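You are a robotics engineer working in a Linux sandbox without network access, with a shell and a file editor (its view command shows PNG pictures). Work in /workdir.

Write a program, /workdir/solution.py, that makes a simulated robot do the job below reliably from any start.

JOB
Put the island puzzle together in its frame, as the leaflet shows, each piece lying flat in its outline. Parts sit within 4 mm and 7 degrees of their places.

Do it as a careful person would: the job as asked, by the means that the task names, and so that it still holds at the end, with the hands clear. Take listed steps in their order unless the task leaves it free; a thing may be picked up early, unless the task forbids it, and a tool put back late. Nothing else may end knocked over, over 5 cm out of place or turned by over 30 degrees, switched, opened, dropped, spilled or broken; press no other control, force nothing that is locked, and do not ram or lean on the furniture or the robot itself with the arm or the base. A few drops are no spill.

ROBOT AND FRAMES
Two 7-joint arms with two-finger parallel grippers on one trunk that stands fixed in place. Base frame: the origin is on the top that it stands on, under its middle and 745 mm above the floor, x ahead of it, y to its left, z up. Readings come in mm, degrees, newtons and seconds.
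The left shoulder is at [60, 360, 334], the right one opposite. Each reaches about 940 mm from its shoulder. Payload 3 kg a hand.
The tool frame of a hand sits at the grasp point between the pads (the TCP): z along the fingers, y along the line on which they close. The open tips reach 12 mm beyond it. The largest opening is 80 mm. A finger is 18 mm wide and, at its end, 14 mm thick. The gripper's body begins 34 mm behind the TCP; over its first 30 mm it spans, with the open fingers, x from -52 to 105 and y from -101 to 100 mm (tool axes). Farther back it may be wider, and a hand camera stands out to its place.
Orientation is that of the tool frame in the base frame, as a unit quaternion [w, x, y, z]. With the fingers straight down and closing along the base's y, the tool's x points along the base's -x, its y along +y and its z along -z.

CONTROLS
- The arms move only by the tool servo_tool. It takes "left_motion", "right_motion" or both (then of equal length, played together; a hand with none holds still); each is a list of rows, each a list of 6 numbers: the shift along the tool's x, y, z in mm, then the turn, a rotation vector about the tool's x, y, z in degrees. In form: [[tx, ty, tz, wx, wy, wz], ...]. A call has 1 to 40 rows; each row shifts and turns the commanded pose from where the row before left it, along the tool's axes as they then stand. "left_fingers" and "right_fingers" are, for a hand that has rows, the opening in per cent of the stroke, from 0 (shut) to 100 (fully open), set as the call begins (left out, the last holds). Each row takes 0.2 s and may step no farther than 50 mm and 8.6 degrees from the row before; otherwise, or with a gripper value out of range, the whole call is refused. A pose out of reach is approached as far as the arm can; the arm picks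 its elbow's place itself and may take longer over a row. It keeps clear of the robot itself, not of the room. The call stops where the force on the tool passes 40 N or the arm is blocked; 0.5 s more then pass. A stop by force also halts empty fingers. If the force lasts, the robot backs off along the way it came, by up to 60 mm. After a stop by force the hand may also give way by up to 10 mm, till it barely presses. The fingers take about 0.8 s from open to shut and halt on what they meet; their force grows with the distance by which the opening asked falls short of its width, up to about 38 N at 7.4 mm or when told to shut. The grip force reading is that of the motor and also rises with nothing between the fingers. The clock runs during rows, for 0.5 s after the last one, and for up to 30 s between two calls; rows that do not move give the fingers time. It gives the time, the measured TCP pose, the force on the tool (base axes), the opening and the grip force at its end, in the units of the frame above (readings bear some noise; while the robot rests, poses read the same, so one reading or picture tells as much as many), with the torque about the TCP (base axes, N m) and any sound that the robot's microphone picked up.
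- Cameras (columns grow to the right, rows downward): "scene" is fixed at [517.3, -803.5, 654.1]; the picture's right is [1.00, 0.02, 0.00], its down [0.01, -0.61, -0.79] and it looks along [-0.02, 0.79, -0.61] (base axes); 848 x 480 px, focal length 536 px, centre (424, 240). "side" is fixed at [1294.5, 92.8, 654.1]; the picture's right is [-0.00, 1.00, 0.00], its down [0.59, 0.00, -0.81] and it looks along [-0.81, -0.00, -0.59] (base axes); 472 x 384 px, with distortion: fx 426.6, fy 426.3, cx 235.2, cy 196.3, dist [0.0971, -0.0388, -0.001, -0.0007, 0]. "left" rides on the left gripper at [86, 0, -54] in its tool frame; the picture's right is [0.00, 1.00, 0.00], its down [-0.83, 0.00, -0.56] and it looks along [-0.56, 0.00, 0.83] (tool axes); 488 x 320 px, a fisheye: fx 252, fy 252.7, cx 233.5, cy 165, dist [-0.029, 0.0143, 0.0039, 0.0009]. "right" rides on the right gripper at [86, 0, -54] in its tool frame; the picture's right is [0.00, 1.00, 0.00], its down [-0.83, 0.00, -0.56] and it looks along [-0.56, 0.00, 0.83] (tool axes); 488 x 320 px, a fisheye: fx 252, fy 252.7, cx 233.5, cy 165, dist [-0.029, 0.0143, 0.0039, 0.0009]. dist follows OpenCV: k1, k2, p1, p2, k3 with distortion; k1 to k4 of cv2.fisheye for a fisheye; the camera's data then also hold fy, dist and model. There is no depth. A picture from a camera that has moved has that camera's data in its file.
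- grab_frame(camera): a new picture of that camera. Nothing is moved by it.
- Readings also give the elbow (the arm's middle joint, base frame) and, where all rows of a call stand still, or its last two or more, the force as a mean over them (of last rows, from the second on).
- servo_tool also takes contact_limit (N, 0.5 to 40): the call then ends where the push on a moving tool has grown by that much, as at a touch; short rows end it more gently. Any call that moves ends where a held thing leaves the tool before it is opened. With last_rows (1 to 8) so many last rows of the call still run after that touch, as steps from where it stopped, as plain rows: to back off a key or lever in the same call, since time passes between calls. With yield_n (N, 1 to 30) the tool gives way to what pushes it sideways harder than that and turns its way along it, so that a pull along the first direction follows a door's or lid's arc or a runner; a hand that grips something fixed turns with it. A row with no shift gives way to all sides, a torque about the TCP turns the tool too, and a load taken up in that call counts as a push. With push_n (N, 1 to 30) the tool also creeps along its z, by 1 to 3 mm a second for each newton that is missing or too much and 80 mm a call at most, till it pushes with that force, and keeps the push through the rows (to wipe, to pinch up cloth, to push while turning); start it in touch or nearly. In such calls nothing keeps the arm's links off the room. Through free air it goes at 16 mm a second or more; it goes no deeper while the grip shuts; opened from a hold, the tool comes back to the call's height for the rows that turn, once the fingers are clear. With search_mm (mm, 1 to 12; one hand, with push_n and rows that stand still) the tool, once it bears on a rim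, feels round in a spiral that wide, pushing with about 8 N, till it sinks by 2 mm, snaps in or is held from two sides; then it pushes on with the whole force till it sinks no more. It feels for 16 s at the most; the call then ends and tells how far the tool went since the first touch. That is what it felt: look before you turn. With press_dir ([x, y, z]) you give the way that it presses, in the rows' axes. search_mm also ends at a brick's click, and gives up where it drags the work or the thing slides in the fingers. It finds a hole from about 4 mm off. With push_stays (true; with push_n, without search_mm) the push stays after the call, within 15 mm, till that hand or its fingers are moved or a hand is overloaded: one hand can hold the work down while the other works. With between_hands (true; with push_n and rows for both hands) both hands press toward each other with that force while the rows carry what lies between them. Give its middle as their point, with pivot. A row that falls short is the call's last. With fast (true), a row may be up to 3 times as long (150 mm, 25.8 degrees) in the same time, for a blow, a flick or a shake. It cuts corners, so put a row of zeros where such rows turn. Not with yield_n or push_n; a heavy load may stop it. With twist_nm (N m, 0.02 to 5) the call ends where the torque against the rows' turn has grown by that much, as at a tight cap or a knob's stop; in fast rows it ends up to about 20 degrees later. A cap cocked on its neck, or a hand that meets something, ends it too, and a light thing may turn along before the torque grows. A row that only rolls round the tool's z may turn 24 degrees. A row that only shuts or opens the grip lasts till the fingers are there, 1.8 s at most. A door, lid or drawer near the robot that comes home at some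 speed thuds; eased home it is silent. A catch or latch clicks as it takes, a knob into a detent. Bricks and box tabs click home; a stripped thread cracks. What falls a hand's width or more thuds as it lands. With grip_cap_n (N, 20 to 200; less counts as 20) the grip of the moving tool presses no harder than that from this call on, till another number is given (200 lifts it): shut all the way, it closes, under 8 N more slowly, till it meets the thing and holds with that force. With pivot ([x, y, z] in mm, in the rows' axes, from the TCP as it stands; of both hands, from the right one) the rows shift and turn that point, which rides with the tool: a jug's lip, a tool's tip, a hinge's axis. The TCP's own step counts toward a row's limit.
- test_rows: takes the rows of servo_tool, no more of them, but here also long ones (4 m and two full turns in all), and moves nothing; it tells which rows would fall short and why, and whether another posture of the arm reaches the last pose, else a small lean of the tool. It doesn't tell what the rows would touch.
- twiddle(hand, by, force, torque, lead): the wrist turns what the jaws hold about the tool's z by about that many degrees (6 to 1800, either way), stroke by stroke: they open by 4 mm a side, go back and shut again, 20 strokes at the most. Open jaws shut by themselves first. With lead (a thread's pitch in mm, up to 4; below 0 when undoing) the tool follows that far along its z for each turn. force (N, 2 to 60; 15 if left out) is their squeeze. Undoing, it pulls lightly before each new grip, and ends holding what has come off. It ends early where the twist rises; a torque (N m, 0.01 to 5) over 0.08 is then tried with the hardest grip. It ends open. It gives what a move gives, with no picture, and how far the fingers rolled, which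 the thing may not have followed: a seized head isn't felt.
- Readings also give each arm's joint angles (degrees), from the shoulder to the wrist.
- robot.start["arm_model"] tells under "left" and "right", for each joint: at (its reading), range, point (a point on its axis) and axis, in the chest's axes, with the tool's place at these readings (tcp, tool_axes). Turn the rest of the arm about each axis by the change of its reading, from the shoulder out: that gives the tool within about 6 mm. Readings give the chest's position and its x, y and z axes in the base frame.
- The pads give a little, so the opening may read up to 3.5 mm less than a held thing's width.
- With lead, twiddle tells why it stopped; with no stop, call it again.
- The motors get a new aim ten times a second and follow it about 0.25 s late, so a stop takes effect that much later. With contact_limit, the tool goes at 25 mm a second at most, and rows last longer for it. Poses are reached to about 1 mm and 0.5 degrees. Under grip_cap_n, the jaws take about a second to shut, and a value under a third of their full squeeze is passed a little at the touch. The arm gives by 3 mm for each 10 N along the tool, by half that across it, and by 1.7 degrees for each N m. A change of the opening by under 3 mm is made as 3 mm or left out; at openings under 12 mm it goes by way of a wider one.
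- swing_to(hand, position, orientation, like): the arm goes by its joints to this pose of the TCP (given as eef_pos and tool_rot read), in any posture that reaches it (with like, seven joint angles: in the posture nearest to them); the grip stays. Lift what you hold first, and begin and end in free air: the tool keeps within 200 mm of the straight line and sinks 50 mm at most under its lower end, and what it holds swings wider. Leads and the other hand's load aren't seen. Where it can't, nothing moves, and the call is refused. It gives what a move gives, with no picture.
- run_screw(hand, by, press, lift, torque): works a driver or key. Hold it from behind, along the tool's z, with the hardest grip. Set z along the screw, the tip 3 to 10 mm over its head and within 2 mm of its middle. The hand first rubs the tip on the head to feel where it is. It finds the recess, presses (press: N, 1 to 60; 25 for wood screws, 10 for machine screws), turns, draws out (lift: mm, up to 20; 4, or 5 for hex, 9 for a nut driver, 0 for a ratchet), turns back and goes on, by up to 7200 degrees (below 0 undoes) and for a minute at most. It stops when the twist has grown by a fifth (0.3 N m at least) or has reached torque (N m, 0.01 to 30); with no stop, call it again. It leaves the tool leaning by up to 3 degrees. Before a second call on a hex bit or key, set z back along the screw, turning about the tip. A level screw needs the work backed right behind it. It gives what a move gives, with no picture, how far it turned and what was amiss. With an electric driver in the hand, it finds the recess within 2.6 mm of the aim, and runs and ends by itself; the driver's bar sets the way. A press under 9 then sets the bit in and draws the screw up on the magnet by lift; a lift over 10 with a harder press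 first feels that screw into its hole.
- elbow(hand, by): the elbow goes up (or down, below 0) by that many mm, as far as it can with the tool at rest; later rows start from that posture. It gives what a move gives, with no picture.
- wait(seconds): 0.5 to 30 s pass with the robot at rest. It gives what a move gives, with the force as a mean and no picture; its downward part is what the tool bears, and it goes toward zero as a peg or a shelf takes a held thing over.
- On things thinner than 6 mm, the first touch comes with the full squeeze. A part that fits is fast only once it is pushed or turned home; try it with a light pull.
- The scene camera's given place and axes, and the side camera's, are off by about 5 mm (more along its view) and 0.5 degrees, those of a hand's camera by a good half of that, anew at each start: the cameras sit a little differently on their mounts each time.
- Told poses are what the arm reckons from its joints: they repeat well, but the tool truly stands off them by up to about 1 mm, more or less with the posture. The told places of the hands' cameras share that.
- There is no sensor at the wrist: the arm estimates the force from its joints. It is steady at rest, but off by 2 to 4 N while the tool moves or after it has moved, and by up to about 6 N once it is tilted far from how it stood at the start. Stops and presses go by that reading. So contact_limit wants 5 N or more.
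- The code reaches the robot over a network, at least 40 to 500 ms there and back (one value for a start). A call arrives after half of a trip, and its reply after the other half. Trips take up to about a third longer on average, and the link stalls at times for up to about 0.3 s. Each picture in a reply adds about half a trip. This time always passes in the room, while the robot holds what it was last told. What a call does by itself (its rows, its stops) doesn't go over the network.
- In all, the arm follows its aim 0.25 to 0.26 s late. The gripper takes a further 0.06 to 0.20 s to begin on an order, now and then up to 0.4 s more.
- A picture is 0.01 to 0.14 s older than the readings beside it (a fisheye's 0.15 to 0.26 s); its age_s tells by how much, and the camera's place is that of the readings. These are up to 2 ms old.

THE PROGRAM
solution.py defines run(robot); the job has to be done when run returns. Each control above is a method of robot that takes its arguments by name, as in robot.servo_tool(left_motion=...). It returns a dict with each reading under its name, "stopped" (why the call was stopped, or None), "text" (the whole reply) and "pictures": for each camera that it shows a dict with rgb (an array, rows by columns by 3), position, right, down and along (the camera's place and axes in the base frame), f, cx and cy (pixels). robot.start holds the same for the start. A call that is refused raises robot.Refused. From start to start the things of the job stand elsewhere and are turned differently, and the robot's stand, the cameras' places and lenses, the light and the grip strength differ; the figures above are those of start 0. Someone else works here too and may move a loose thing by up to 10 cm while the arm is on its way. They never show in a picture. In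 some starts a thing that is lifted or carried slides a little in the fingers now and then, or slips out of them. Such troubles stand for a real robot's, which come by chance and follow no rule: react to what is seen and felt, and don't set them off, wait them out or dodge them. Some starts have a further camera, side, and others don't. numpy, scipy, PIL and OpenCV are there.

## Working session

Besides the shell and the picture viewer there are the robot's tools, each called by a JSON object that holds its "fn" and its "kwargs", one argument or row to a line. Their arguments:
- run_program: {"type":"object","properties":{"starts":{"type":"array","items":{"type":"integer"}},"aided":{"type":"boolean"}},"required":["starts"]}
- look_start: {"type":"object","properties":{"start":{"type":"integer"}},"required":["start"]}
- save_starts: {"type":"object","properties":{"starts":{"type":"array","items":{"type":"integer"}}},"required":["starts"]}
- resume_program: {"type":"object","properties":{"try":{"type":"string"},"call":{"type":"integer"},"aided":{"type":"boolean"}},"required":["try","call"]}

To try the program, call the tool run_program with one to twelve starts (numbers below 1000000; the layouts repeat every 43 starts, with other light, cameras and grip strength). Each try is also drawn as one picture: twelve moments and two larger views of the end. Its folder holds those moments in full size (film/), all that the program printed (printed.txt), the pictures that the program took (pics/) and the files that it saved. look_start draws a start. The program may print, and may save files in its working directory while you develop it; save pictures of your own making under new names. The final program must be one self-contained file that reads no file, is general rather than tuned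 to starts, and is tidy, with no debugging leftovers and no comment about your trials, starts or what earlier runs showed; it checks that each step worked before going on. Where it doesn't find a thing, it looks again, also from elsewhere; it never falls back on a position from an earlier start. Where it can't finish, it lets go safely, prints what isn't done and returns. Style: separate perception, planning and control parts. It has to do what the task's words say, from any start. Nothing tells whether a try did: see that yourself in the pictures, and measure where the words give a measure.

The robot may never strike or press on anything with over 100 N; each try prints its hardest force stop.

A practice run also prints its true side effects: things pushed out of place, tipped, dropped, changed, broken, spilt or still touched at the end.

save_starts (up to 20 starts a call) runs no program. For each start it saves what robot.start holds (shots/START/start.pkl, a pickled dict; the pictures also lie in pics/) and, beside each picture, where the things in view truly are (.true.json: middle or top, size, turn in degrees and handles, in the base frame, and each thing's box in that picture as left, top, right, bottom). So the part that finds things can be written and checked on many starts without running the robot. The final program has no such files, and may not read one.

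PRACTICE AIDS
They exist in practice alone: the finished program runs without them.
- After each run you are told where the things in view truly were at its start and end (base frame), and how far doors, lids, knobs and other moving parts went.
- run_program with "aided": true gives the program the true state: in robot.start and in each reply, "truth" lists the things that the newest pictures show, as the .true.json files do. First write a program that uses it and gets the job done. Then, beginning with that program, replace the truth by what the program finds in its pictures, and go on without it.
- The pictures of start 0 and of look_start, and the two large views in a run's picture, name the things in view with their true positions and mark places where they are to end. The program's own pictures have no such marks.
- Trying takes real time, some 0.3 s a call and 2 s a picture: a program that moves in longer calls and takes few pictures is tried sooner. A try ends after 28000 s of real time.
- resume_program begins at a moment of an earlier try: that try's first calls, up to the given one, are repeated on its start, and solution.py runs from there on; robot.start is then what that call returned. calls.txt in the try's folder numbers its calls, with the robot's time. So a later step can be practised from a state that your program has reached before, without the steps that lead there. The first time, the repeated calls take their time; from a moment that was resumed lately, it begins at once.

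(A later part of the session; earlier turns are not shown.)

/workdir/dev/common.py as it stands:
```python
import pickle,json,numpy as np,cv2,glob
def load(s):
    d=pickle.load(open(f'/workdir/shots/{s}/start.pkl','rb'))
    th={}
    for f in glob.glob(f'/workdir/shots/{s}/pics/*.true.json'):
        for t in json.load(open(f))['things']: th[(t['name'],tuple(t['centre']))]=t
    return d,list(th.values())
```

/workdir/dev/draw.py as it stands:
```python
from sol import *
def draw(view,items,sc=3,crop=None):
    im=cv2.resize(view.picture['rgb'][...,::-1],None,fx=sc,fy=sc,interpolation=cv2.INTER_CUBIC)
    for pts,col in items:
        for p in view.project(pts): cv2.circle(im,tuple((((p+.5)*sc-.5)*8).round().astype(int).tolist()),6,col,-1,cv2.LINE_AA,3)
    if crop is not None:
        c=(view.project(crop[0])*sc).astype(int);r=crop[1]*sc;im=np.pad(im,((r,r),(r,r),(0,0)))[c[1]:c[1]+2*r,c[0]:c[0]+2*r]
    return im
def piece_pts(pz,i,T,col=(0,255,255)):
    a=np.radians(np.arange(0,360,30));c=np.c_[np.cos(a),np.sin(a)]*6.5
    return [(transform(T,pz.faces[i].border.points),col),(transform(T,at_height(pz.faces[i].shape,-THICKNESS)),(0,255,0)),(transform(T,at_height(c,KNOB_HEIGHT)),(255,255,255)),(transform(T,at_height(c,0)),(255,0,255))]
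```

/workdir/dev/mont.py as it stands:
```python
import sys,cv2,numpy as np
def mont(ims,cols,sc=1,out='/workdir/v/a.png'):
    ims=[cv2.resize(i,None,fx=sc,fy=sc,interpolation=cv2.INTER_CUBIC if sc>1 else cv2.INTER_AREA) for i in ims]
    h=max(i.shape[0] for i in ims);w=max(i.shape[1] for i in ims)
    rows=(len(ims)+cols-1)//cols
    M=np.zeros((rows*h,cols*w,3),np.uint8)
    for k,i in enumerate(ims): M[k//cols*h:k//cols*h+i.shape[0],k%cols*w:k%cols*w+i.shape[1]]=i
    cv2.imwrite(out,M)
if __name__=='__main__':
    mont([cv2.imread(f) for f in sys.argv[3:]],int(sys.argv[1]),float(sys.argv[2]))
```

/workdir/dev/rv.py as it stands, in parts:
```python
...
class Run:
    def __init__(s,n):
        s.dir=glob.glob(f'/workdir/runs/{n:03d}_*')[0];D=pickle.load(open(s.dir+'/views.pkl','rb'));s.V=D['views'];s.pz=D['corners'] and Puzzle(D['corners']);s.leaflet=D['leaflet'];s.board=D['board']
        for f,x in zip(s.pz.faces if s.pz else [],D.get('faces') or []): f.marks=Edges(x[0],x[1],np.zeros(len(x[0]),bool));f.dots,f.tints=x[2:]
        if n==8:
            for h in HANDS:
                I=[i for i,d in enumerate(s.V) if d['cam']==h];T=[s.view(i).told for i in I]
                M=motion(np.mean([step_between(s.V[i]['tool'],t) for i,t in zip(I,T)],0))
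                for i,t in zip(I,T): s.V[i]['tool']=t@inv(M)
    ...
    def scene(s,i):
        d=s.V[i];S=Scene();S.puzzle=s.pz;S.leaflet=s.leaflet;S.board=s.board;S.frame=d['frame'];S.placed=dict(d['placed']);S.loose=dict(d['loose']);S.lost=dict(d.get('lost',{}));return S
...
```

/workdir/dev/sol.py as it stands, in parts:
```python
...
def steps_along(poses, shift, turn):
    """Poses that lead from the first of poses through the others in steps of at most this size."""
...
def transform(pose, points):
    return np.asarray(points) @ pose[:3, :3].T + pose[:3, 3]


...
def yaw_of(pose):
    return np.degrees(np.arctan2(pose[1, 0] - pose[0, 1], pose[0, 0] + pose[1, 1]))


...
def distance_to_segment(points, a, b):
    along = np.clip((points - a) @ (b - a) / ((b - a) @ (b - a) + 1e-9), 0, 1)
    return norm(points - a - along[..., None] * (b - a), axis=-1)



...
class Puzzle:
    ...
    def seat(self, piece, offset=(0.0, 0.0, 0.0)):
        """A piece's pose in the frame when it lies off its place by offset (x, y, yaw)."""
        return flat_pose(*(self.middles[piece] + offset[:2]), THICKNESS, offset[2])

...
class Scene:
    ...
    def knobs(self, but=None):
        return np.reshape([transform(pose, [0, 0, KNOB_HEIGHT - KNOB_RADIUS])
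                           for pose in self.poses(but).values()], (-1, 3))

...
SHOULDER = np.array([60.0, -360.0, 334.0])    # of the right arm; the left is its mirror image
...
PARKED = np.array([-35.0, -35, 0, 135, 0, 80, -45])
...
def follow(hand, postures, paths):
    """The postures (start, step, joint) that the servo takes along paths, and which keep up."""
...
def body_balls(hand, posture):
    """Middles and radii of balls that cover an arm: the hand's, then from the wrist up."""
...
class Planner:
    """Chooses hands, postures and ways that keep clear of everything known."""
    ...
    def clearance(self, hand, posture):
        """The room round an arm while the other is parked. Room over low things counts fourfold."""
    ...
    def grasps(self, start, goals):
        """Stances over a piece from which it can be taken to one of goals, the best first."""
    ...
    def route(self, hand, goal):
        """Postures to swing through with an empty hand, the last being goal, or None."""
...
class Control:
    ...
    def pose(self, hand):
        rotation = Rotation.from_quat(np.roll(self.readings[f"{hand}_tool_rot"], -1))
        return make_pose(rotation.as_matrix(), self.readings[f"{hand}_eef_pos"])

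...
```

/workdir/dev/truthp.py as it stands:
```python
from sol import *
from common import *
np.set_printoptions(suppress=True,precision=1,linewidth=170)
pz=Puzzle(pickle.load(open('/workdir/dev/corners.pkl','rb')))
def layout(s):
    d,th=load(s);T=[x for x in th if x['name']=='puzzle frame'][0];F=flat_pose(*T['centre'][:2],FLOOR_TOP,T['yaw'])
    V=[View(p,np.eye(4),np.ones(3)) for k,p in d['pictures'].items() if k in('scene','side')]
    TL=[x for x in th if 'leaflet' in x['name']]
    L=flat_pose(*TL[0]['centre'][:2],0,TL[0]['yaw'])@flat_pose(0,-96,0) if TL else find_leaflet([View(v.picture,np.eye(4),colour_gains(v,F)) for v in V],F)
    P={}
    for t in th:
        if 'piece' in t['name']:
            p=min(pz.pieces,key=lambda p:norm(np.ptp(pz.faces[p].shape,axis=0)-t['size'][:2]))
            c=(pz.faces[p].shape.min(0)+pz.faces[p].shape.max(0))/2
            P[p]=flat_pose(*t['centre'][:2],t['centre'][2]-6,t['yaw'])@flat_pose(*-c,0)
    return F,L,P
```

{"fn": "run_program", "kwargs": {
  "starts": [2,5,0]
}}

```text
start 2: the program ran to its end; ended at 1057 s after 473 calls; force stops 0; side effects: none; picture: runs/009_start2/film.png
truly, at the start (base frame, mm): puzzle piece middle [597.0, 301.0, 23.0], turned 25.0 degrees; puzzle piece middle [367.0, -263.0, 23.0], turned -41.0 degrees; puzzle piece middle [308.0, 13.0, 23.0], turned 69.0 degrees; puzzle piece middle [669.0, 222.0, 23.0], turned 11.0 degrees; puzzle piece middle [220.0, -257.0, 18.0], turned -106.0 degrees; puzzle piece middle [469.0, -185.0, 23.0], turned -147.0 degrees; puzzle piece middle [703.0, 341.0, 23.0], turned 48.0 degrees; puzzle piece middle [874.0, 316.0, 23.0], turned 10.0 degrees; puzzle piece middle [189.0, -105.0, 23.0], turned 93.0 degrees; puzzle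 piece middle [806.0, 389.0, 23.0], turned -40.0 degrees; puzzle piece middle [282.0, -86.0, 23.0], turned 117.0 degrees; puzzle piece middle [593.0, -39.0, 23.0], turned 57.0 degrees; puzzle piece middle [816.0, 187.0, 23.0], turned 126.0 degrees; island puzzle leaflet middle [383.0, 388.0, 133.0], turned 33.0 degrees; puzzle frame middle [509.0, 99.0, 15.0], turned 45.0 degrees; red work board middle [527.0, 81.0, 5.0], turned 45.0 degrees
truly, at the end (base frame, mm): puzzle piece middle [403.0, 77.0, 28.0], turned 45.0 degrees; puzzle piece middle [443.0, 123.0, 28.0], turned 45.0 degrees; puzzle piece middle [487.0, 155.0, 28.0], turned 45.0 degrees; puzzle piece middle [527.0, 202.0, 28.0], turned 45.0 degrees; puzzle piece middle [448.0, 32.0, 28.0], turned 45.0 degrees; puzzle piece middle [466.0, 77.0, 28.0], turned 45.0 degrees; puzzle piece middle [509.0, 91.0, 28.0], turned 44.0 degrees; puzzle piece middle [874.0, 316.0, 23.0], turned 10.0 degrees; puzzle piece middle [577.0, 169.0, 28.0], turned 45.0 degrees; puzzle piece middle [490.0, -5.0, 28.0], turned 45.0 degrees; puzzle piece middle [524.0, 37.0, 28.0], turned 45.0 degrees; puzzle piece middle [569.0, 75.0, 28.0], turned 45.0 degrees; puzzle piece middle [611.0, 120.0, 28.0], turned 45.0 degrees; island puzzle leaflet middle [382.0, 384.0, 133.0], turned 35.0 degrees
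Piece 9: no arm has a way there.
Piece 9: no arm has a way there.
Piece 9: no arm has a way there.
Piece 9: no arm has a way there.
Piece 9: no arm has a way there.
Piece 9: no arm has a way there.
Piece 9: no arm has a way there.
Piece 9: no arm has a way there.
Piece 9: no arm has a way there.
Piece 9: no arm has a way there.
Piece 9: no arm has a way there.
Piece 9: no arm has a way there.
Piece 9: no arm has a way there.
Piece 9: no arm has a way there.
Piece 9: no arm has a way there.
Piece 9: no arm has a way there.
Piece 9: no arm has a way there.
Piece 9: no arm has a way there.
Piece 9: no arm has a way there.
Piece 9: no arm has a way there.
Piece 9: no arm has a way there.
Piece 9: no arm has a way there.
Piece 9: no arm has a way there.
Piece 9: no arm has a way there.
Not done: 1 of 13 pieces do not lie in their outlines.
robot s 1056.8 real s 1242 views 123 SHORT 1 MISHAP 26 SLID 1 SEEK 0 STAGE 1 worst [1.86 1.22 0.92 0.43]

start 5: the program ran to its end; ended at 737 s after 365 calls; force stops 0; side effects: none; picture: runs/009_start5/film.png
truly, at the start (base frame, mm): puzzle piece middle [459.0, 85.0, 23.0], turned 70.0 degrees; puzzle piece middle [681.0, -555.0, 20.0], turned 37.0 degrees; puzzle piece middle [459.0, -323.0, 23.0], turned 114.0 degrees; puzzle piece middle [566.0, 80.0, 23.0], turned 56.0 degrees; puzzle piece middle [706.0, -164.0, 23.0], turned -87.0 degrees; puzzle piece middle [711.0, -395.0, 23.0], turned -82.0 degrees; puzzle piece middle [484.0, 216.0, 23.0], turned -160.0 degrees; puzzle piece middle [637.0, 313.0, 21.0], turned 66.0 degrees; puzzle piece middle [458.0, -491.0, 23.0], turned 138.0 degrees; puzzle piece middle [609.0, 205.0, 23.0], turned -177.0 degrees; puzzle piece middle [510.0, -411.0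, 23.0], turned 162.0 degrees; puzzle piece middle [561.0, -321.0, 23.0], turned 46.0 degrees; puzzle piece middle [671.0, 81.0, 23.0], turned 98.0 degrees; puzzle frame middle [540.0, -120.0, 15.0], turned 90.0 degrees; red work board middle [565.0, -120.0, 5.0], turned 90.0 degrees; red t-shirt middle [540.0, 586.0, 28.0], its own corners (two of the hem, then the upper outer ends) [[603.0, 568.0, 2.0], [574.0, 655.0, 2.0], [544.0, 682.0, 1.0], [584.0, 504.0, 1.0]], the middle of its top edge [440.0, 607.0, 2.0], 20% lying open
truly, at the end (base frame, mm): puzzle piece middle [481.0, -209.0, 28.0], turned 90.0 degrees; puzzle piece middle [476.0, -148.0, 28.0], turned 90.0 degrees; puzzle piece middle [485.0, -94.0, 28.0], turned 90.0 degrees; puzzle piece middle [479.0, -33.0, 28.0], turned 90.0 degrees; puzzle piece middle [546.0, -209.0, 28.0], turned 90.0 degrees; puzzle piece middle [525.0, -165.0, 28.0], turned 90.0 degrees; puzzle piece middle [545.0, -125.0, 28.0], turned 90.0 degrees; puzzle piece middle [539.0, -70.0, 28.0], turned 90.0 degrees; puzzle piece middle [538.0, -21.0, 28.0], turned 90.0 degrees; puzzle piece middle [600.0, -205.0, 28.0], turned 90.0 degrees; puzzle piece middle [594.0, -152.0, 28.0], turned 90.0 degrees; puzzle piece middle [600.0, -92.0, 28.0], turned 90.0 degrees; puzzle piece middle [597.0, -31.0, 28.0], turned 90.0 degrees
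The puzzle is complete.
robot s 737.2 real s 867 views 96 SHORT 0 MISHAP 0 SLID 2 SEEK 0 STAGE 0 worst [1.85 1.47 0.31 0.6 ]

start 0: the program ran to its end; ended at 660 s after 372 calls; force stops 0; side effects: none; picture: runs/009_start0/film.png
truly, at the start (base frame, mm): puzzle piece middle [526.0, 230.0, 23.0], turned 25.0 degrees; puzzle piece middle [306.0, -356.0, 23.0], turned -67.0 degrees; puzzle piece middle [163.0, -62.0, 23.0], turned -24.0 degrees; puzzle piece middle [761.0, 309.0, 23.0], turned -151.0 degrees; puzzle piece middle [186.0, -275.0, 23.0], turned -118.0 degrees; puzzle piece middle [553.0, -109.0, 23.0], turned 36.0 degrees; puzzle piece middle [626.0, 299.0, 23.0], turned 123.0 degrees; puzzle piece middle [792.0, 195.0, 23.0], turned 47.0 degrees; puzzle piece middle [119.0, -176.0, 23.0], turned 93.0 degrees; puzzle piece middle [671.0, 216.0, 23.0], turned -128.0 degrees; puzzle piece middle [211.0, -156.0, 23.0], turned 117.0 degrees; puzzle piece middle [387.0, -228.0, 23.0], turned 112.0 degrees; puzzle piece middle [674.0, 77.0, 23.0], turned 53.0 degrees; red work board middle [456.0, 11.0, 5.0], turned 45.0 degrees; puzzle frame middle [438.0, 28.0, 15.0], turned 45.0 degrees; island puzzle leaflet middle [253.0, 243.0, 133.0], turned 50.0 degrees
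truly, at the end (base frame, mm): puzzle piece middle [331.0, 5.0, 28.0], turned 45.0 degrees; puzzle piece middle [371.0, 51.0, 28.0], turned 45.0 degrees; puzzle piece middle [415.0, 83.0, 28.0], turned 45.0 degrees; puzzle piece middle [455.0, 131.0, 28.0], turned 45.0 degrees; puzzle piece middle [377.0, -40.0, 28.0], turned 45.0 degrees; puzzle piece middle [394.0, 5.0, 28.0], turned 45.0 degrees; puzzle piece middle [437.0, 18.0, 28.0], turned 45.0 degrees; puzzle piece middle [471.0, 61.0, 28.0], turned 45.0 degrees; puzzle piece middle [505.0, 98.0, 28.0], turned 45.0 degrees; puzzle piece middle [419.0, -77.0, 28.0], turned 45.0 degrees; puzzle piece middle [452.0, -35.0, 28.0], turned 45.0 degrees; puzzle piece middle [497.0, 3.0, 28.0], turned 45.0 degrees; puzzle piece middle [539.0, 48.0, 28.0], turned 45.0 degrees
The puzzle is complete.
robot s 660.0 real s 816 views 97 SHORT 0 MISHAP 1 SLID 0 SEEK 0 STAGE 0 worst [2.07 1.39 0.53 0.45]
```

```bash
cd /workdir; for r in runs/009_start{2,5,0}; do echo == $r; grep -h "leaflet" $r/log.txt; grep -B3 -A2 "SHORT\|SLID\|STAGE\|SOUND" $r/log.txt | cut -c1-230; grep MISHAP $r/log.txt | head -3 | cut -c1-400; done
```

```text
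== runs/009_start2
[   22.7 v2] frame [510.  98.  14.  45.   0.] leaflet [385.66 387.16   0.  ] 33.5
[  383.7 v45]   seat 8 [-1.47  0.03  0.24] want [-1.5 -0.5] 0.64 1.0
[  393.1 v45]   swing right 1 [ 360.48 -570.4   447.74] [-35.5 -34.8   0.5 134.8   0.3  80.1 -45.4] dq 0.5
[  400.1 v45]   swing left 1 [815.95 190.52  89.29] [  12.5   50.9    0.2   83.6   -2.3   27.7 -174.8] dq 2.0
[  400.1 v45] goto left cost 8.7 of 199 lean 18 ('STAGE', array([763.2 , 192.96,  17.  ]))
[  400.1 v46]   rec 11 [817. 191.  18. 126.   1.] 0.91 0.54
[  400.1 v46]   rec 9 [878. 316.  18.   9.   0.] 0.83 0.49
--
[  499.7 v55]   move left [ 190.83 -104.8    76.59] err [-0.33  0.3   0.61] 0.21 F [-4.0, 1.5, -0.2] [-0.17, -0.21, -0.11] 12.4   
[  499.7 v56]   held  [ 0.03 -0.3  -0.23  0.23  0.06 -0.19] intool [  4.92   0.18 -17.15] 0.75 0.49
[  507.1 v56]   move left [577.4  170.97  77.23] err [-0.2   0.23  0.57] 0.14 F [-3.8, 0.2, 2.0] [-0.25, -0.35, -0.13] 12.4   
[  507.1 v57]   held SLID [-0.37 -0.54 -2.96 -0.53 -0.42  2.43] intool [  6.44   0.11 -19.77] 0.83 0.5
[  507.1 v57]   framefit [-0.21  0.24  0.21 -0.29 -0.04 -0.01] 0.88 0.41
[  507.1 v57]   framefit [-0.21  0.24  0.21 -0.29 -0.04 -0.01] 0.88 0.41
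--
[  802.4 v94]   move left [512.29  91.11  41.  ] err [0.01 0.09 0.8 ] 0.18 F [-4.3, 2.8, 2.6] [-0.42, -0.22, 0.02] 12.4 g  
[  802.4 v95]   held  [-0. -0. -0.  0. -0.  0.] intool [  5.04   0.17 -17.08] 0.68 0.55
[  805.5 v95]   move left [513.52  91.55  40.5 ] err [-0.22  0.55  1.2 ] 0.18 F [-4.8, 2.6, 0.5] [-0.38, -0.36, -0.04] 12.4 g  
[  807.5 v95]   move left [513.52  91.54  39.2 ] err [-0.22  0.46  0.6 ] 0.18 F [-4.2, 3.2, 2.4] [-0.47, -0.29, -0.04] 12.4 g SHORT stopped in row 4 (left hand): the force on the tool changed by as much as was asked; the commanded
[  812.7 v95]   move left [513.3  92.  115. ] err [-0.1 -0.7  0.2] 0.11 F [-4.5, 2.0, -0.6] [-0.09, -0.42, -0.22] 27.6   
[  814.9 v96]   framefit [-0.22  0.12 -0.37 -0.15 -0.05 -0.02] 0.77 0.87
[  184.2 v21] MISHAP in swing the left arm may not swing: it found no way there; nothing moved
[  184.2 v21] MISHAP in swing the left arm may not swing: it found no way there; nothing moved
[  663.6 v78] MISHAP in go_to no arm has a way there
== runs/009_start5
[   18.5 v2] frame [ 538. -118.   14.   90.    0.] leaflet [268.87 -30.12   0.  ] 83.5
[  269.3 v34]   move right [ 511.51 -409.36   76.59] err [-0.21  0.16  0.21] 0.15 F [0.1, 1.4, -1.2] [-0.07, -0.07, -0.03] 12.7   
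[  269.3 v35]   held  [ 0.11 -0.43  0.19 -0.23  0.03  0.05] intool [  4.44   0.31 -16.84] 0.88 0.67
[  274.3 v35]   move right [ 596.04 -153.07   76.78] err [-0.74  0.07  0.42] 0.24 F [-0.9, -0.3, -0.7] [0.03, -0.33, -0.01] 12.5   
[  274.3 v36]   held SLID [-0.35 -0.43 -3.46 -0.82 -0.13  2.63] intool [  6.05   0.23 -19.95] 0.82 0.69
[  274.3 v36]   framefit [ 0.   -0.56 -0.22  0.05  0.01  0.1 ] 0.9 0.62
[  274.3 v36]   framefit [ 0.   -0.56 -0.22  0.05  0.01  0.1 ] 0.9 0.62
--
[  642.0 v82]   move right [ 713.56 -391.94   76.59] err [0.14 0.04 0.51] 0.2 F [-0.7, 1.1, -0.3] [0.06, -0.13, -0.09] 12.5   
[  642.0 v83]   held  [-0.26 -0.24 -0.46 -0.2   0.01 -0.07] intool [  4.54   0.24 -17.73] 0.91 0.53
[  649.9 v83]   move right [ 522.55 -167.18   77.66] err [ 0.65 -0.22  0.04] 0.19 F [-1.0, -0.7, 0.5] [0.21, -0.27, -0.05] 12.5   
[  649.9 v84]   held SLID [-0.44  0.04 -1.29 -0.15 -0.29 -6.11] intool [  5.35   0.2  -18.82] 0.7 0.57
[  649.9 v84]   framefit [0.36 0.06 0.06 0.07 0.1  0.02] 0.86 0.58
[  649.9 v84]   framefit [0.36 0.06 0.06 0.08 0.1  0.02] 0.86 0.58
== runs/009_start0
[   19.2 v2] frame [434.  34.  14.  45.   0.] leaflet [252.15 248.91   0.  ] 50.0
[  148.1 v22] MISHAP in swing the left arm may not swing: it found no way there; nothing moved
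```

View /workdir/runs/009_start2/film.png

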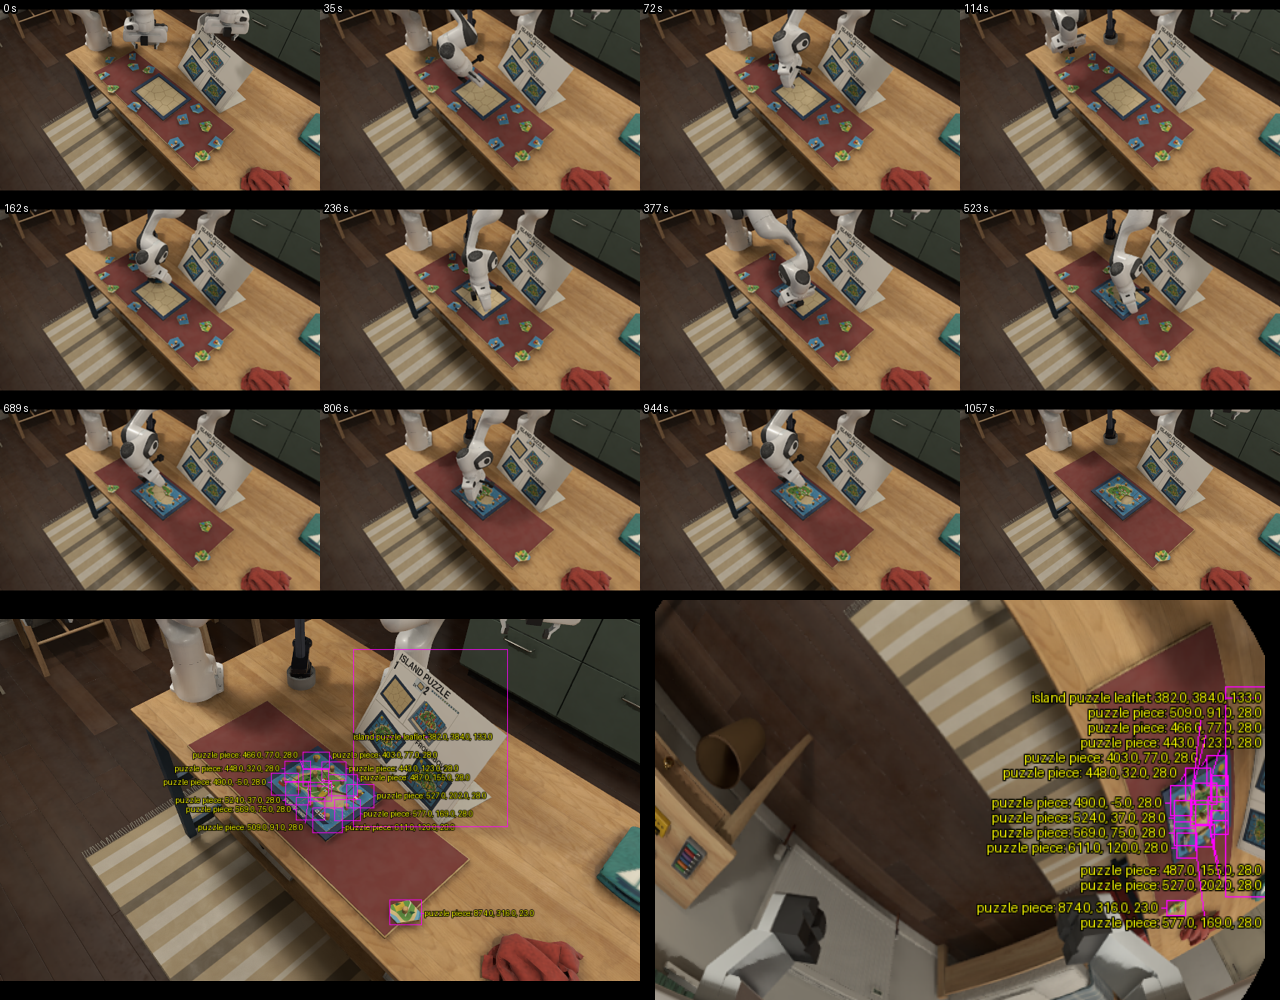

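```bash
cd /workdir/dev && export OMP_NUM_THREADS=1 OPENBLAS_NUM_THREADS=1 && cat > t16.py <<'EOF'
from rv import *
fs=sorted(glob.glob('/workdir/runs/009_start2/film/*.png'));I=[cv2.imread(f,0).astype(np.float32) for f in fs];print(I[0].shape)
h,w=I[0].shape;s=w/320
for f,i in zip(fs,I):
    o=[]
    for (x0,y0,x1,y1) in ((222,70,250,105),(205,30,245,60)):
        sl=(slice(int(y0*s),int(y1*s)),slice(int(x0*s),int(x1*s)));o.append(np.round(cv2.phaseCorrelate(I[0][sl].copy(),i[sl].copy())[0],1))
    print(f[-12:],o)
EOF
python t16.py; grep "swing\|MISHAP\|goto" ../runs/009_start2/log.txt | head -70 | cut -c1-150
```

```text
(400, 640)
lm/00_0s.png [array([0., 0.]), array([0., 0.])]
m/01_35s.png [array([ 0. , -0.1]), array([-0.1, -0.2])]
m/02_72s.png [array([0. , 0.1]), array([-0.1, -0.1])]
/03_114s.png [array([ 0. , -0.1]), array([-0.1, -0.1])]
/04_162s.png [array([0.1, 0.1]), array([-0.1, -0.1])]
/05_236s.png [array([-0.1, -0.2]), array([-1.3, -0.5])]
/06_377s.png [array([-0.2, -0.4]), array([-1.3, -0.5])]
/07_523s.png [array([-0.1, -0.3]), array([-1.3, -0.5])]
/08_689s.png [array([-0.2, -0.3]), array([-1.3, -0.5])]
/09_806s.png [array([-0.1, -0.3]), array([-1.3, -0.5])]
/10_944s.png [array([-0.2, -0.3]), array([-1.2, -0.5])]
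11_1057s.png [array([-0.1, -0.4]), array([-1.3, -0.4])]
[   11.9 v1]   swing right 1 [ 360.48 -570.4   447.74] [-35.6 -34.9   0.5 134.9   0.3  80.1 -45.1] dq 0.6
[   15.7 v1]   swing left 1 [360.48 570.4  447.74] [-35.6 -34.9   0.4 134.9   0.3  80.1 -45.3] dq 0.6
[   22.7 v1]   swing left 1 [539.89  59.31 446.84] [ 32.1  20.6   4.7  71.7 -10.5 113.4 -19.8] dq 0.2
[   22.7 v1] goto left cost 1.1 of 327 lean 27 
[   31.4 v2]   swing left 1 [360.48 570.4  447.74] [-35.5 -34.9   0.3 134.9   0.2  80.  -45. ] dq 0.5
[   37.0 v2]   swing right 1 [546.85  61.15 196.84] [ 27.2  28.3   8.4 100.6  26.7  59.3  64.4] dq 1.8
[   37.0 v2] goto right cost 1.5 of 206 lean 27 
[   41.7 v3]   swing right 1 [511.92  73.41 135.21] [ 42.3  26.5  -0.2 114.8  24.8  34.4  96.7] dq 0.7
[   41.7 v3] goto right cost 2.6 of 214 lean 15 
[   48.1 v4]   swing right 1 [520.35 110.99 137.15] [43.3 37.6  2.7 91.4 -1.8 61.1  1.5] dq 1.4
[   48.1 v4] goto right cost 0.7 of 221 lean 10 
[   53.3 v5]   swing right 1 [492.04 134.57 122.43] [ 52.   38.7   1.1  92.7 -21.2  60.2 -49.6] dq 1.3
[   53.3 v5] goto right cost 0.5 of 210 lean 20 
[   61.3 v6]   swing right 1 [ 360.48 -570.4   447.74] [-35.4 -35.    0.4 135.    0.1  80.  -45.2] dq 0.4
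[   68.2 v6]   swing left 1 [545.5   62.35 196.84] [ 36.1  28.   -3.5  97.3  -3.9  81.3 -10.7] dq 1.3
[   68.2 v6] goto left cost 0.8 of 204 lean 27 
[   73.9 v7]   swing left 1 [501.93  71.91 135.21] [ 33.2  17.    2.9 127.  -21.8  43.8 -52.4] dq 2.8
[   73.9 v7] goto left cost 0.7 of 208 lean 15 
[   80.7 v8]   swing left 1 [521.24 110.45 137.15] [ 21.3  15.3   5.3 130.2  13.   38.4  60.8] dq 0.7
[   80.7 v8] goto left cost 0.8 of 217 lean 10 
[   85.8 v9]   swing left 1 [493.43 134.71 122.43] [ 26.4  10.6   4.4 144.8  52.5  13.2  94.9] dq 2.2
[   85.8 v9] goto left cost 1.1 of 225 lean 20 
[   97.5 v10]   swing left 1 [360.48 570.4  447.74] [-35.4 -34.8   0.3 134.8   0.2  80.2 -45. ] dq 0.4
[  102.8 v10]   swing right 1 [ 506.63 -145.44  156.84] [ 23.3  20.1   3.  116.3  -2.7  70.7  -2. ] dq 0.2
[  102.8 v10] goto right cost 0.7 of 368 lean 27 
[  108.8 v11]   swing right 1 [ 425.63 -226.44  156.84] [ 20.3   5.    1.2 138.6  -4.2  63.3  -5.4] dq 6.0
[  108.8 v11] goto right cost 0.4 of 322 lean 27 
[  114.1 v12]   swing right 1 [ 287.63 -220.44  156.84] [ 31.9 -13.6  -0.7 161.    0.2  59.5   0.9] dq 0.5
[  114.1 v12] goto right cost 1.0 of 144 lean 27 
[  120.4 v13]   swing right 1 [ 360.48 -570.4   447.74] [-35.5 -34.9   0.3 134.9   0.3  80.1 -45.2] dq 0.5
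[  126.5 v13]   swing left 1 [756.16 201.99 156.84] [   9.8   32.9    3.1  109.4   -1.1   10.6 -182.1] dq 0.2
[  126.5 v13] goto left cost 1.2 of 129 lean 27 
[  133.9 v14]   swing left 1 [710.5  283.39 156.84] [ 13.   34.   -0.2  96.7 -30.7  59.7 -58.9] dq 0.1
[  133.9 v14] goto left cost 1.1 of 194 lean 27 
[  139.8 v15]   swing left 1 [595.7  301.53  89.73] [ 11.7  30.6  -0.7 111.8 -18.9  60.7 -26.2] dq 0.6
[  139.8 v15] goto left cost 2.0 of 131 lean 27 
[  184.2 v21] MISHAP in swing the left arm may not swing: it found no way there; nothing moved
[  184.2 v21] MISHAP in swing the left arm may not swing: it found no way there; nothing moved
[  190.1 v21]   swing left 1 [ 213.14 -256.8    83.9 ] [ 62.8  34.4  12.7 111.8  -3.1  29.4 -60.6] dq 2.3
[  190.1 v21] goto left cost 8.3 of 338 lean -7 
[  242.2 v27]   swing left 2 [802.78 387.69  89.18] [  -0.9   46.2   -0.7   90.8  -19.6   29.2 -130.2] dq 1.1
[  242.2 v27] goto left cost 5.3 of 54 lean 18 
[  290.4 v33]   swing left 1 [284.68 -86.45  89.31] [ 54.6  22.1   5.7 127.   13.7  45.4  31.2] dq 0.3
[  290.4 v33] goto left cost 1.5 of 407 lean 18 
[  338.7 v39]   swing left 1 [360.48 570.4  447.74] [-35.4 -35.1   0.4 135.1   0.2  79.8 -45. ] dq 0.4
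[  346.2 v39]   swing right 1 [599.28 -40.37  89.3 ] [30.5 41.2  1.  92.4 -4.  64.2 -7.5] dq 1.2
[  346.2 v39] goto right cost 1.0 of 667 lean 18 
[  393.1 v45]   swing right 1 [ 360.48 -570.4   447.74] [-35.5 -34.8   0.5 134.8   0.3  80.1 -45.4] dq 0.5
[  400.1 v45]   swing left 1 [815.95 190.52  89.29] [  12.5   50.9    0.2   83.6   -2.3   27.7 -174.8] dq 2.0
[  400.1 v45] goto left cost 8.7 of 199 lean 18 ('STAGE', array([763.2 , 192.96,  17.  ]))
[  440.9 v48]   swing left 1 [762.76 194.11  89.19] [15.8 44.8 -5.1 91.5 31.2 37.8 99.1] dq 1.4
[  440.9 v48] goto left cost 5.2 of 123 lean 18 
[  486.9 v54]   swing left 1 [ 191.27 -104.04   89.3 ] [ 65.2  19.8   6.  131.1  14.9  43.2  31. ] dq 0.4
[  486.9 v54] goto left cost 1.6 of 230 lean 18 
[  532.8 v60]   swing left 1 [670.35 225.06  89.28] [ 15.1  33.2   0.1 109.9 -29.1  39.1 -70.7] dq 0.7
[  532.8 v60] goto left cost 1.6 of 265 lean 18 
[  578.0 v66]   swing left 1 [ 371.83 -258.42   89.34] [ 65.8  44.5   0.5  88.7 -19.8  51.4 -67.3] dq 1.6
[  578.0 v66] goto left cost 1.9 of 383 lean 15 
[  624.0 v72]   swing left 1 [309.81  13.01  89.17] [ 53.   14.1  -1.  139.9  13.8  42.4  19.5] dq 1.1
[  624.0 v72] goto left cost 1.0 of 525 lean 18 
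[  663.6 v78] MISHAP in go_to no arm has a way there
[  670.8 v78]   swing left 1 [545.65  60.9  196.84] [ 36.1  28.   -3.   97.2  -4.4  81.1 -10.9] dq 0.6
[  670.8 v78] goto left cost 0.4 of 407 lean 27 
[  670.8 v79] MISHAP in go_to no arm has a way there
[  677.3 v79]   swing left 1 [545.95  61.7  196.84] [ 36.1  27.9  -3.   97.4  -4.4  81.  -10.9] dq 0.3
[  677.3 v79] goto left cost 0.1 of 406 lean 27 
[  677.3 v80] MISHAP in go_to no arm has a way there
[  683.7 v80]   swing left 1 [546.04  61.54 196.84] [ 36.1  27.9  -3.   97.4  -4.4  81.  -10.9] dq 0.4
[  683.7 v80] goto left cost 0.1 of 406 lean 27 
[  683.7 v81] MISHAP in go_to no arm has a way there
```

```bash
cd /workdir && awk '{t=substr($0,2,7)+0} t>160 && t<245' runs/009_start2/log.txt | grep "move\|swing" | cut -c1-200; grep -n "" runs/009_start2/calls.txt | sed -n '78,92p' | cut -c1-330; grep -B4 -A3 MISHAP runs/009_start0/log.txt | grep "swing\|move" | cut -c1-200
```

```text
[  162.0 v18]   move left [406.64  76.07  51.21] err [-0.24  0.13 -0.11] 0.14 F [-1.8, 0.0, 1.5] [-0.07, -0.16, 0.02] 12.4 g  
[  166.6 v19]   move left [407.01  76.15  40.82] err [-0.11  0.25  0.18] 0.24 F [-2.3, 1.3, 2.7] [-0.21, -0.18, 0.07] 12.4 g  
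[  170.2 v20]   move left [402.77  76.18  40.31] err [-0.17  0.12  0.49] 0.32 F [-0.5, 0.6, 0.7] [0.21, -0.08, 0.0] 12.4 g  
[  172.2 v20]   move left [402.77  76.18  39.01] err [0.03 0.02 0.79] 0.06 F [-2.0, 1.0, 3.8] [0.28, 0.0, 0.04] 12.4 g  
[  176.6 v20]   move left [402.77  76.18 115.  ] err [-0.37  0.42 -0.3 ] 0.06 F [-1.9, 0.6, -0.3] [0.04, -0.03, -0.25] 27.6   
[  184.2 v21] MISHAP in swing the left arm may not swing: it found no way there; nothing moved
[  184.2 v21] MISHAP in swing the left arm may not swing: it found no way there; nothing moved
[  190.1 v21]   swing left 1 [ 213.14 -256.8    83.9 ] [ 62.8  34.4  12.7 111.8  -3.1  29.4 -60.6] dq 2.3
[  195.6 v22]   move left [ 218.65 -257.46   56.72] err [-0.35 -0.04 -0.12] 0.14 F [-0.9, 0.9, 0.6] [-0.2, -0.01, -0.07] 40.0   
[  198.5 v22]   move left [ 221.45 -254.54   29.02] err [-0.05 -0.46 -0.12] 0.14 F [-4.6, 2.9, 1.8] [-0.28, -0.21, 0.06] 40.0 g  
[  202.9 v22]   move left [ 221.45 -254.54   76.4 ] err [-0.35  0.34  0.  ] 0.14 F [-1.7, -0.2, -1.5] [-0.04, 0.0, -0.19] 12.4   
[  210.3 v23]   move left [445.47  27.22  75.67] err [-0.07  0.38 -0.07] 0.28 F [-1.6, 2.3, -0.7] [-0.31, -0.14, -0.32] 12.4   
[  214.4 v24]   move left [448.75  28.6   50.21] err [-0.15  0.3  -0.21] 0.2 F [-1.3, 4.6, 3.1] [-0.65, -0.03, -0.08] 12.4 g  
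[  218.9 v25]   move left [448.68  28.07  39.51] err [0.62 0.23 0.09] 0.25 F [-2.3, 2.9, 0.2] [-0.21, -0.06, -0.06] 12.4 g  
[  222.3 v26]   move left [445.16  27.42  39.01] err [0.54 0.68 0.29] 0.25 F [-0.5, 4.4, -1.0] [-0.22, 0.04, -0.09] 12.4 g  
[  224.3 v26]   move left [445.16  27.42  37.71] err [0.54 0.68 0.49] 0.25 F [-2.1, 3.2, -0.9] [-0.27, -0.25, -0.06] 12.4 g  
[  228.6 v26]   move left [445.16  27.42 115.  ] err [0.24 0.78 0.  ] 0.25 F [-1.8, 1.7, 0.0] [-0.15, -0.06, -0.38] 27.6   
[  242.2 v27]   swing left 2 [802.78 387.69  89.18] [  -0.9   46.2   -0.7   90.8  -19.6   29.2 -130.2] dq 1.1
78:78 172.2 s servo_tool
79:79 174.2 s servo_tool
80:80 176.6 s servo_tool
81:81 178.9 s servo_tool
82:82 179.4 s grab_frame
83:83 184.2 s swing_to
84:84 188.5 s swing_to
85:85 190.1 s wait
86:86 190.7 s grab_frame
87:87 193.6 s servo_tool
88:88 195.6 s servo_tool
89:89 198.5 s servo_tool
90:90 200.8 s servo_tool
91:91 202.9 s servo_tool
92:92 203.4 s grab_frame
[  146.1 v21]   move left [331.36   5.87 115.  ] err [ 0.04 -0.77  0.2 ] 0.42 F [-0.5, -1.5, -0.8] [0.16, -0.14, 0.12] 27.6   
[  148.1 v22] MISHAP in swing the left arm may not swing: it found no way there; nothing moved
[  154.5 v22]   swing left 1 [ 188.55 -269.35   88.45] [ 66.   34.2  11.9 112.2   0.5  26.8 -43. ] dq 1.4
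```

```bash
cd /workdir/dev && export OMP_NUM_THREADS=1 OPENBLAS_NUM_THREADS=1 && python - <<'EOF'
from rv import *
import truthp
from common import load
ims=[]
for s in range(33):
    d,_=load(s);F,L,P=truthp.layout(s)
    top=transform(L,[[-210,136,265],[210,136,265]])
    print(s,round(yaw_of(F)),[round(float(distance_to_segment(np.array([60,y,265.]),*top))) for y in (360,-360)],'side' in d['pictures'],end=' | ')
    if 'side' in d['pictures'] and s in (0,2,3,4,6): ims.append(cv2.resize(d['pictures']['side']['rgb'][:180,:,::-1],None,fx=1.5,fy=1.5))
ims=ims[:2]+[cv2.resize(cv2.imread(f)[:180,280:580],None,fx=2,fy=2) for f in sorted(glob.glob('/workdir/runs/009_start2/film/*.png'))[3:8:4]]
mont(ims,2)
EOF
```

```text
0 45 [183, 469] True | Traceback (most recent call last):
  File "<stdin>", line 6, in <module>
  File "/workdir/dev/truthp.py", line 9, in layout
    L=flat_pose(*TL[0]['centre'][:2],0,TL[0]['yaw'])@flat_pose(0,-96,0) if TL else find_leaflet([View(v.picture,np.eye(4),colour_gains(v,F)) for v in V],F)
                                                                                                                          ^^^^^^^^^^^^
NameError: name 'colour_gains' is not defined
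```

View /workdir/v/a.png

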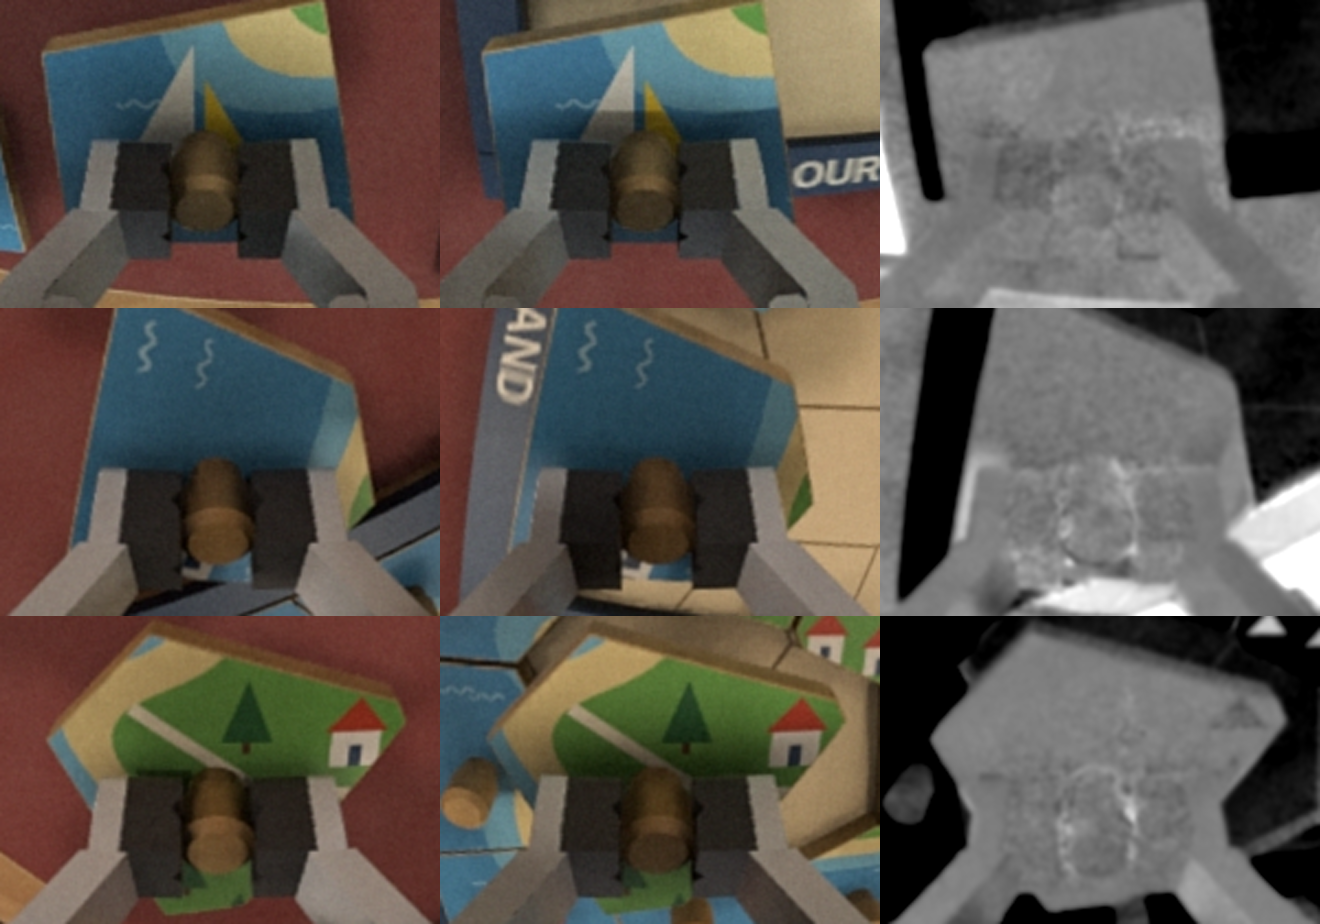

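```bash
cd /workdir/dev && export OMP_NUM_THREADS=1 OPENBLAS_NUM_THREADS=1 && sed -i 's/View(v.picture,np.eye(4),colour_gains(v,F))/balanced(v,F)/' truthp.py && python - <<'EOF'
from rv import *
import truthp
from common import load
ims=[];LAY={}
for s in range(33):
    d,_=load(s);F,L,P=LAY[s]=truthp.layout(s)
    top=transform(L,[[-210,136,265],[210,136,265]])
    print(s,round(yaw_of(F)),[round(float(distance_to_segment(np.array([60,y,265.]),*top))) for y in (360,-360)],'side' in d['pictures'],end=' | ')
    if 'side' in d['pictures'] and s in (0,2,3,4,6): ims.append(cv2.resize(d['pictures']['side']['rgb'][:180,:,::-1],None,fx=1.5,fy=1.5))
pickle.dump(LAY,open('lay.pkl','wb'))
ims=ims[:2]+[cv2.resize(cv2.imread(f)[:180,280:580],None,fx=2,fy=2) for f in sorted(glob.glob('/workdir/runs/009_start2/film/*.png'))[3:8:4]]
mont(ims,2)
EOF
```

```text
0 45 [183, 469] True | 1 90 [255, 120] True | 2 45 [136, 679] True | 3 90 [211, 199] True | 4 45 [187, 483] True | 5 90 [240, 192] True | 6 45 [188, 561] True | 7 90 [228, 182] True | 8 45 [208, 534] True | 9 90 [210, 217] True | 10 45 [169, 518] True | 11 90 [198, 216] True | 12 45 [159, 624] True | 13 45 [232, 396] True | 14 90 [290, 158] True | 15 90 [205, 235] True | 16 45 [140, 501] True | 17 90 [194, 209] True | 18 90 [292, 108] True | 19 45 [189, 453] True | 20 90 [191, 235] True | 21 90 [247, 148] True | 22 90 [258, 145] True | 23 90 [287, 160] True | 24 45 [185, 505] True | 25 90 [207, 208] True | 26 45 [156, 475] True | 27 45 [176, 577] True | 28 90 [237, 155] True | 29 90 [258, 132] True | 30 45 [179, 488] True | 31 90 [225, 237] True | 32 45 [186, 479] True | 
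```

View /workdir/v/a.png

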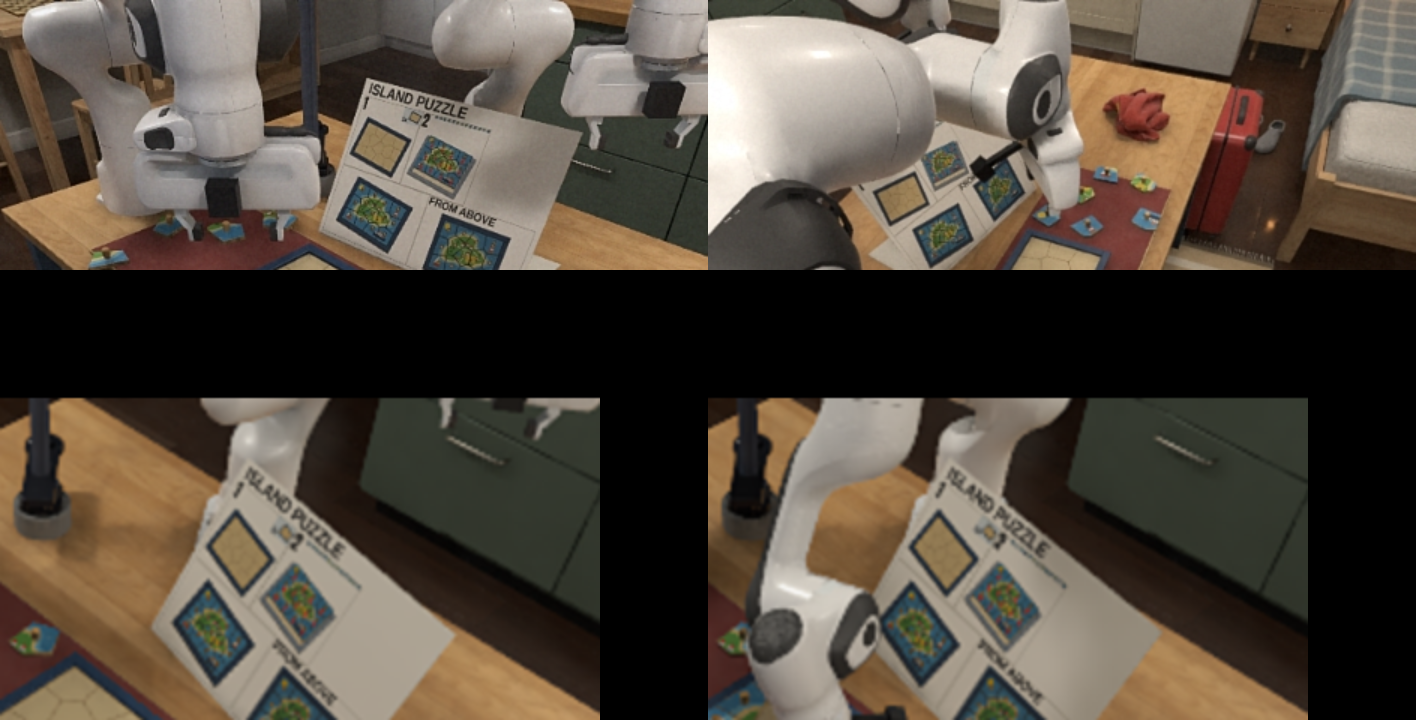

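```bash
cd /workdir/dev && export OMP_NUM_THREADS=1 OPENBLAS_NUM_THREADS=1 && sed -i "s/def __init__(s,n):/def __init__(s,n,st='*'):/; s/{n:03d}_\*/{n:03d}_start{st}/" rv.py && cat > t17.py <<'EOF'
from rv import *
np.set_printoptions(precision=0)
R=Run(9,2);S=R.scene(22);pz=R.pz;p=R.V[23]['held'][0]
q=np.array([11.7,30.6,-0.7,111.8,-18.9,60.7,-26.2]);T=[R.V[i]['tool'] for i in (16,17,18,19,21)]
q=follow('left',q[None],steps_along(T,20,5)[None])[0][0,-1];print(q)
pl=Planner({'left':q,'right':PARKED},S.leaflet,S.knobs(p));G=pl.grasps(S.loose[p],[S.frame@pz.seat(p)])
for g in G[:5]: print(g.hand,round(g.cost,1),g.posture,g.pose[:3,3],pl.clearance(g.hand,g.posture).round(),pl.route(g.hand,g.posture))
for g in [g for g in G if g.hand=='right'][:3]: print(g.hand,round(g.cost,1),g.posture)
for g in G[:4]:
    m,r=body_balls(g.hand,g.posture);sh=SHOULDER;print(m[-7:].T)
EOF
python t17.py
```

```text
[ 27.  18.  12. 128.  -1.  61.   9.]
left 8.2 [ 63.  37.  13. 105.  -0.  42. -92.] [ 213. -257.   84.] 33.0 [array([ 63.,  37.,  13., 105.,  -0.,  42., -92.])]
left 8.2 [ 67.  35.   8. 109.   4.  36. -80.] [ 213. -257.   84.] 35.0 [array([ 26.,   9.,  12., 127.,   1.,  71.,   8.]), array([ 67.,  35.,   8., 109.,   4.,  36., -80.])]
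left 8.3 [ 65.  34.  11. 112.  -1.  29. -62.] [ 213. -257.   84.] 35.0 [array([ 26.,   9.,  12., 127.,   1.,  71.,   8.]), array([ 65.,  34.,  11., 112.,  -1.,  29., -62.])]
left 8.5 [  64.   37.   10.  104.   11.   43. -101.] [ 214. -257.   84.] 39.0 [array([  64.,   37.,   10.,  104.,   11.,   43., -101.])]
left 8.6 [ 70.  33.   5. 114.   0.  24. -47.] [ 213. -257.   84.] 33.0 [array([ 26.,   9.,  12., 127.,   1.,  71.,   8.]), array([ 70.,  33.,   5., 114.,   0.,  24., -47.])]
[[ 244.  217.  203.  188.  174.  160.  110.]
 [-260. -176. -100.  -25.   50.  126.  243.]
 [ 302.  294.  355.  416.  477.  539.  436.]]
[[ 238.  207.  192.  177.  161.  146.  103.]
 [-245. -163.  -91.  -18.   54.  127.  243.]
 [ 302.  288.  353.  417.  481.  546.  440.]]
[[ 228.  203.  190.  176.  163.  150.  105.]
 [-232. -150.  -79.   -9.   62.  132.  246.]
 [ 302.  281.  349.  416.  483.  550.  442.]]
[[ 266.  226.  209.  191.  174.  157.  109.]
 [-255. -175. -100.  -26.   49.  124.  242.]
 [ 298.  294.  355.  416.  477.  538.  436.]]
```

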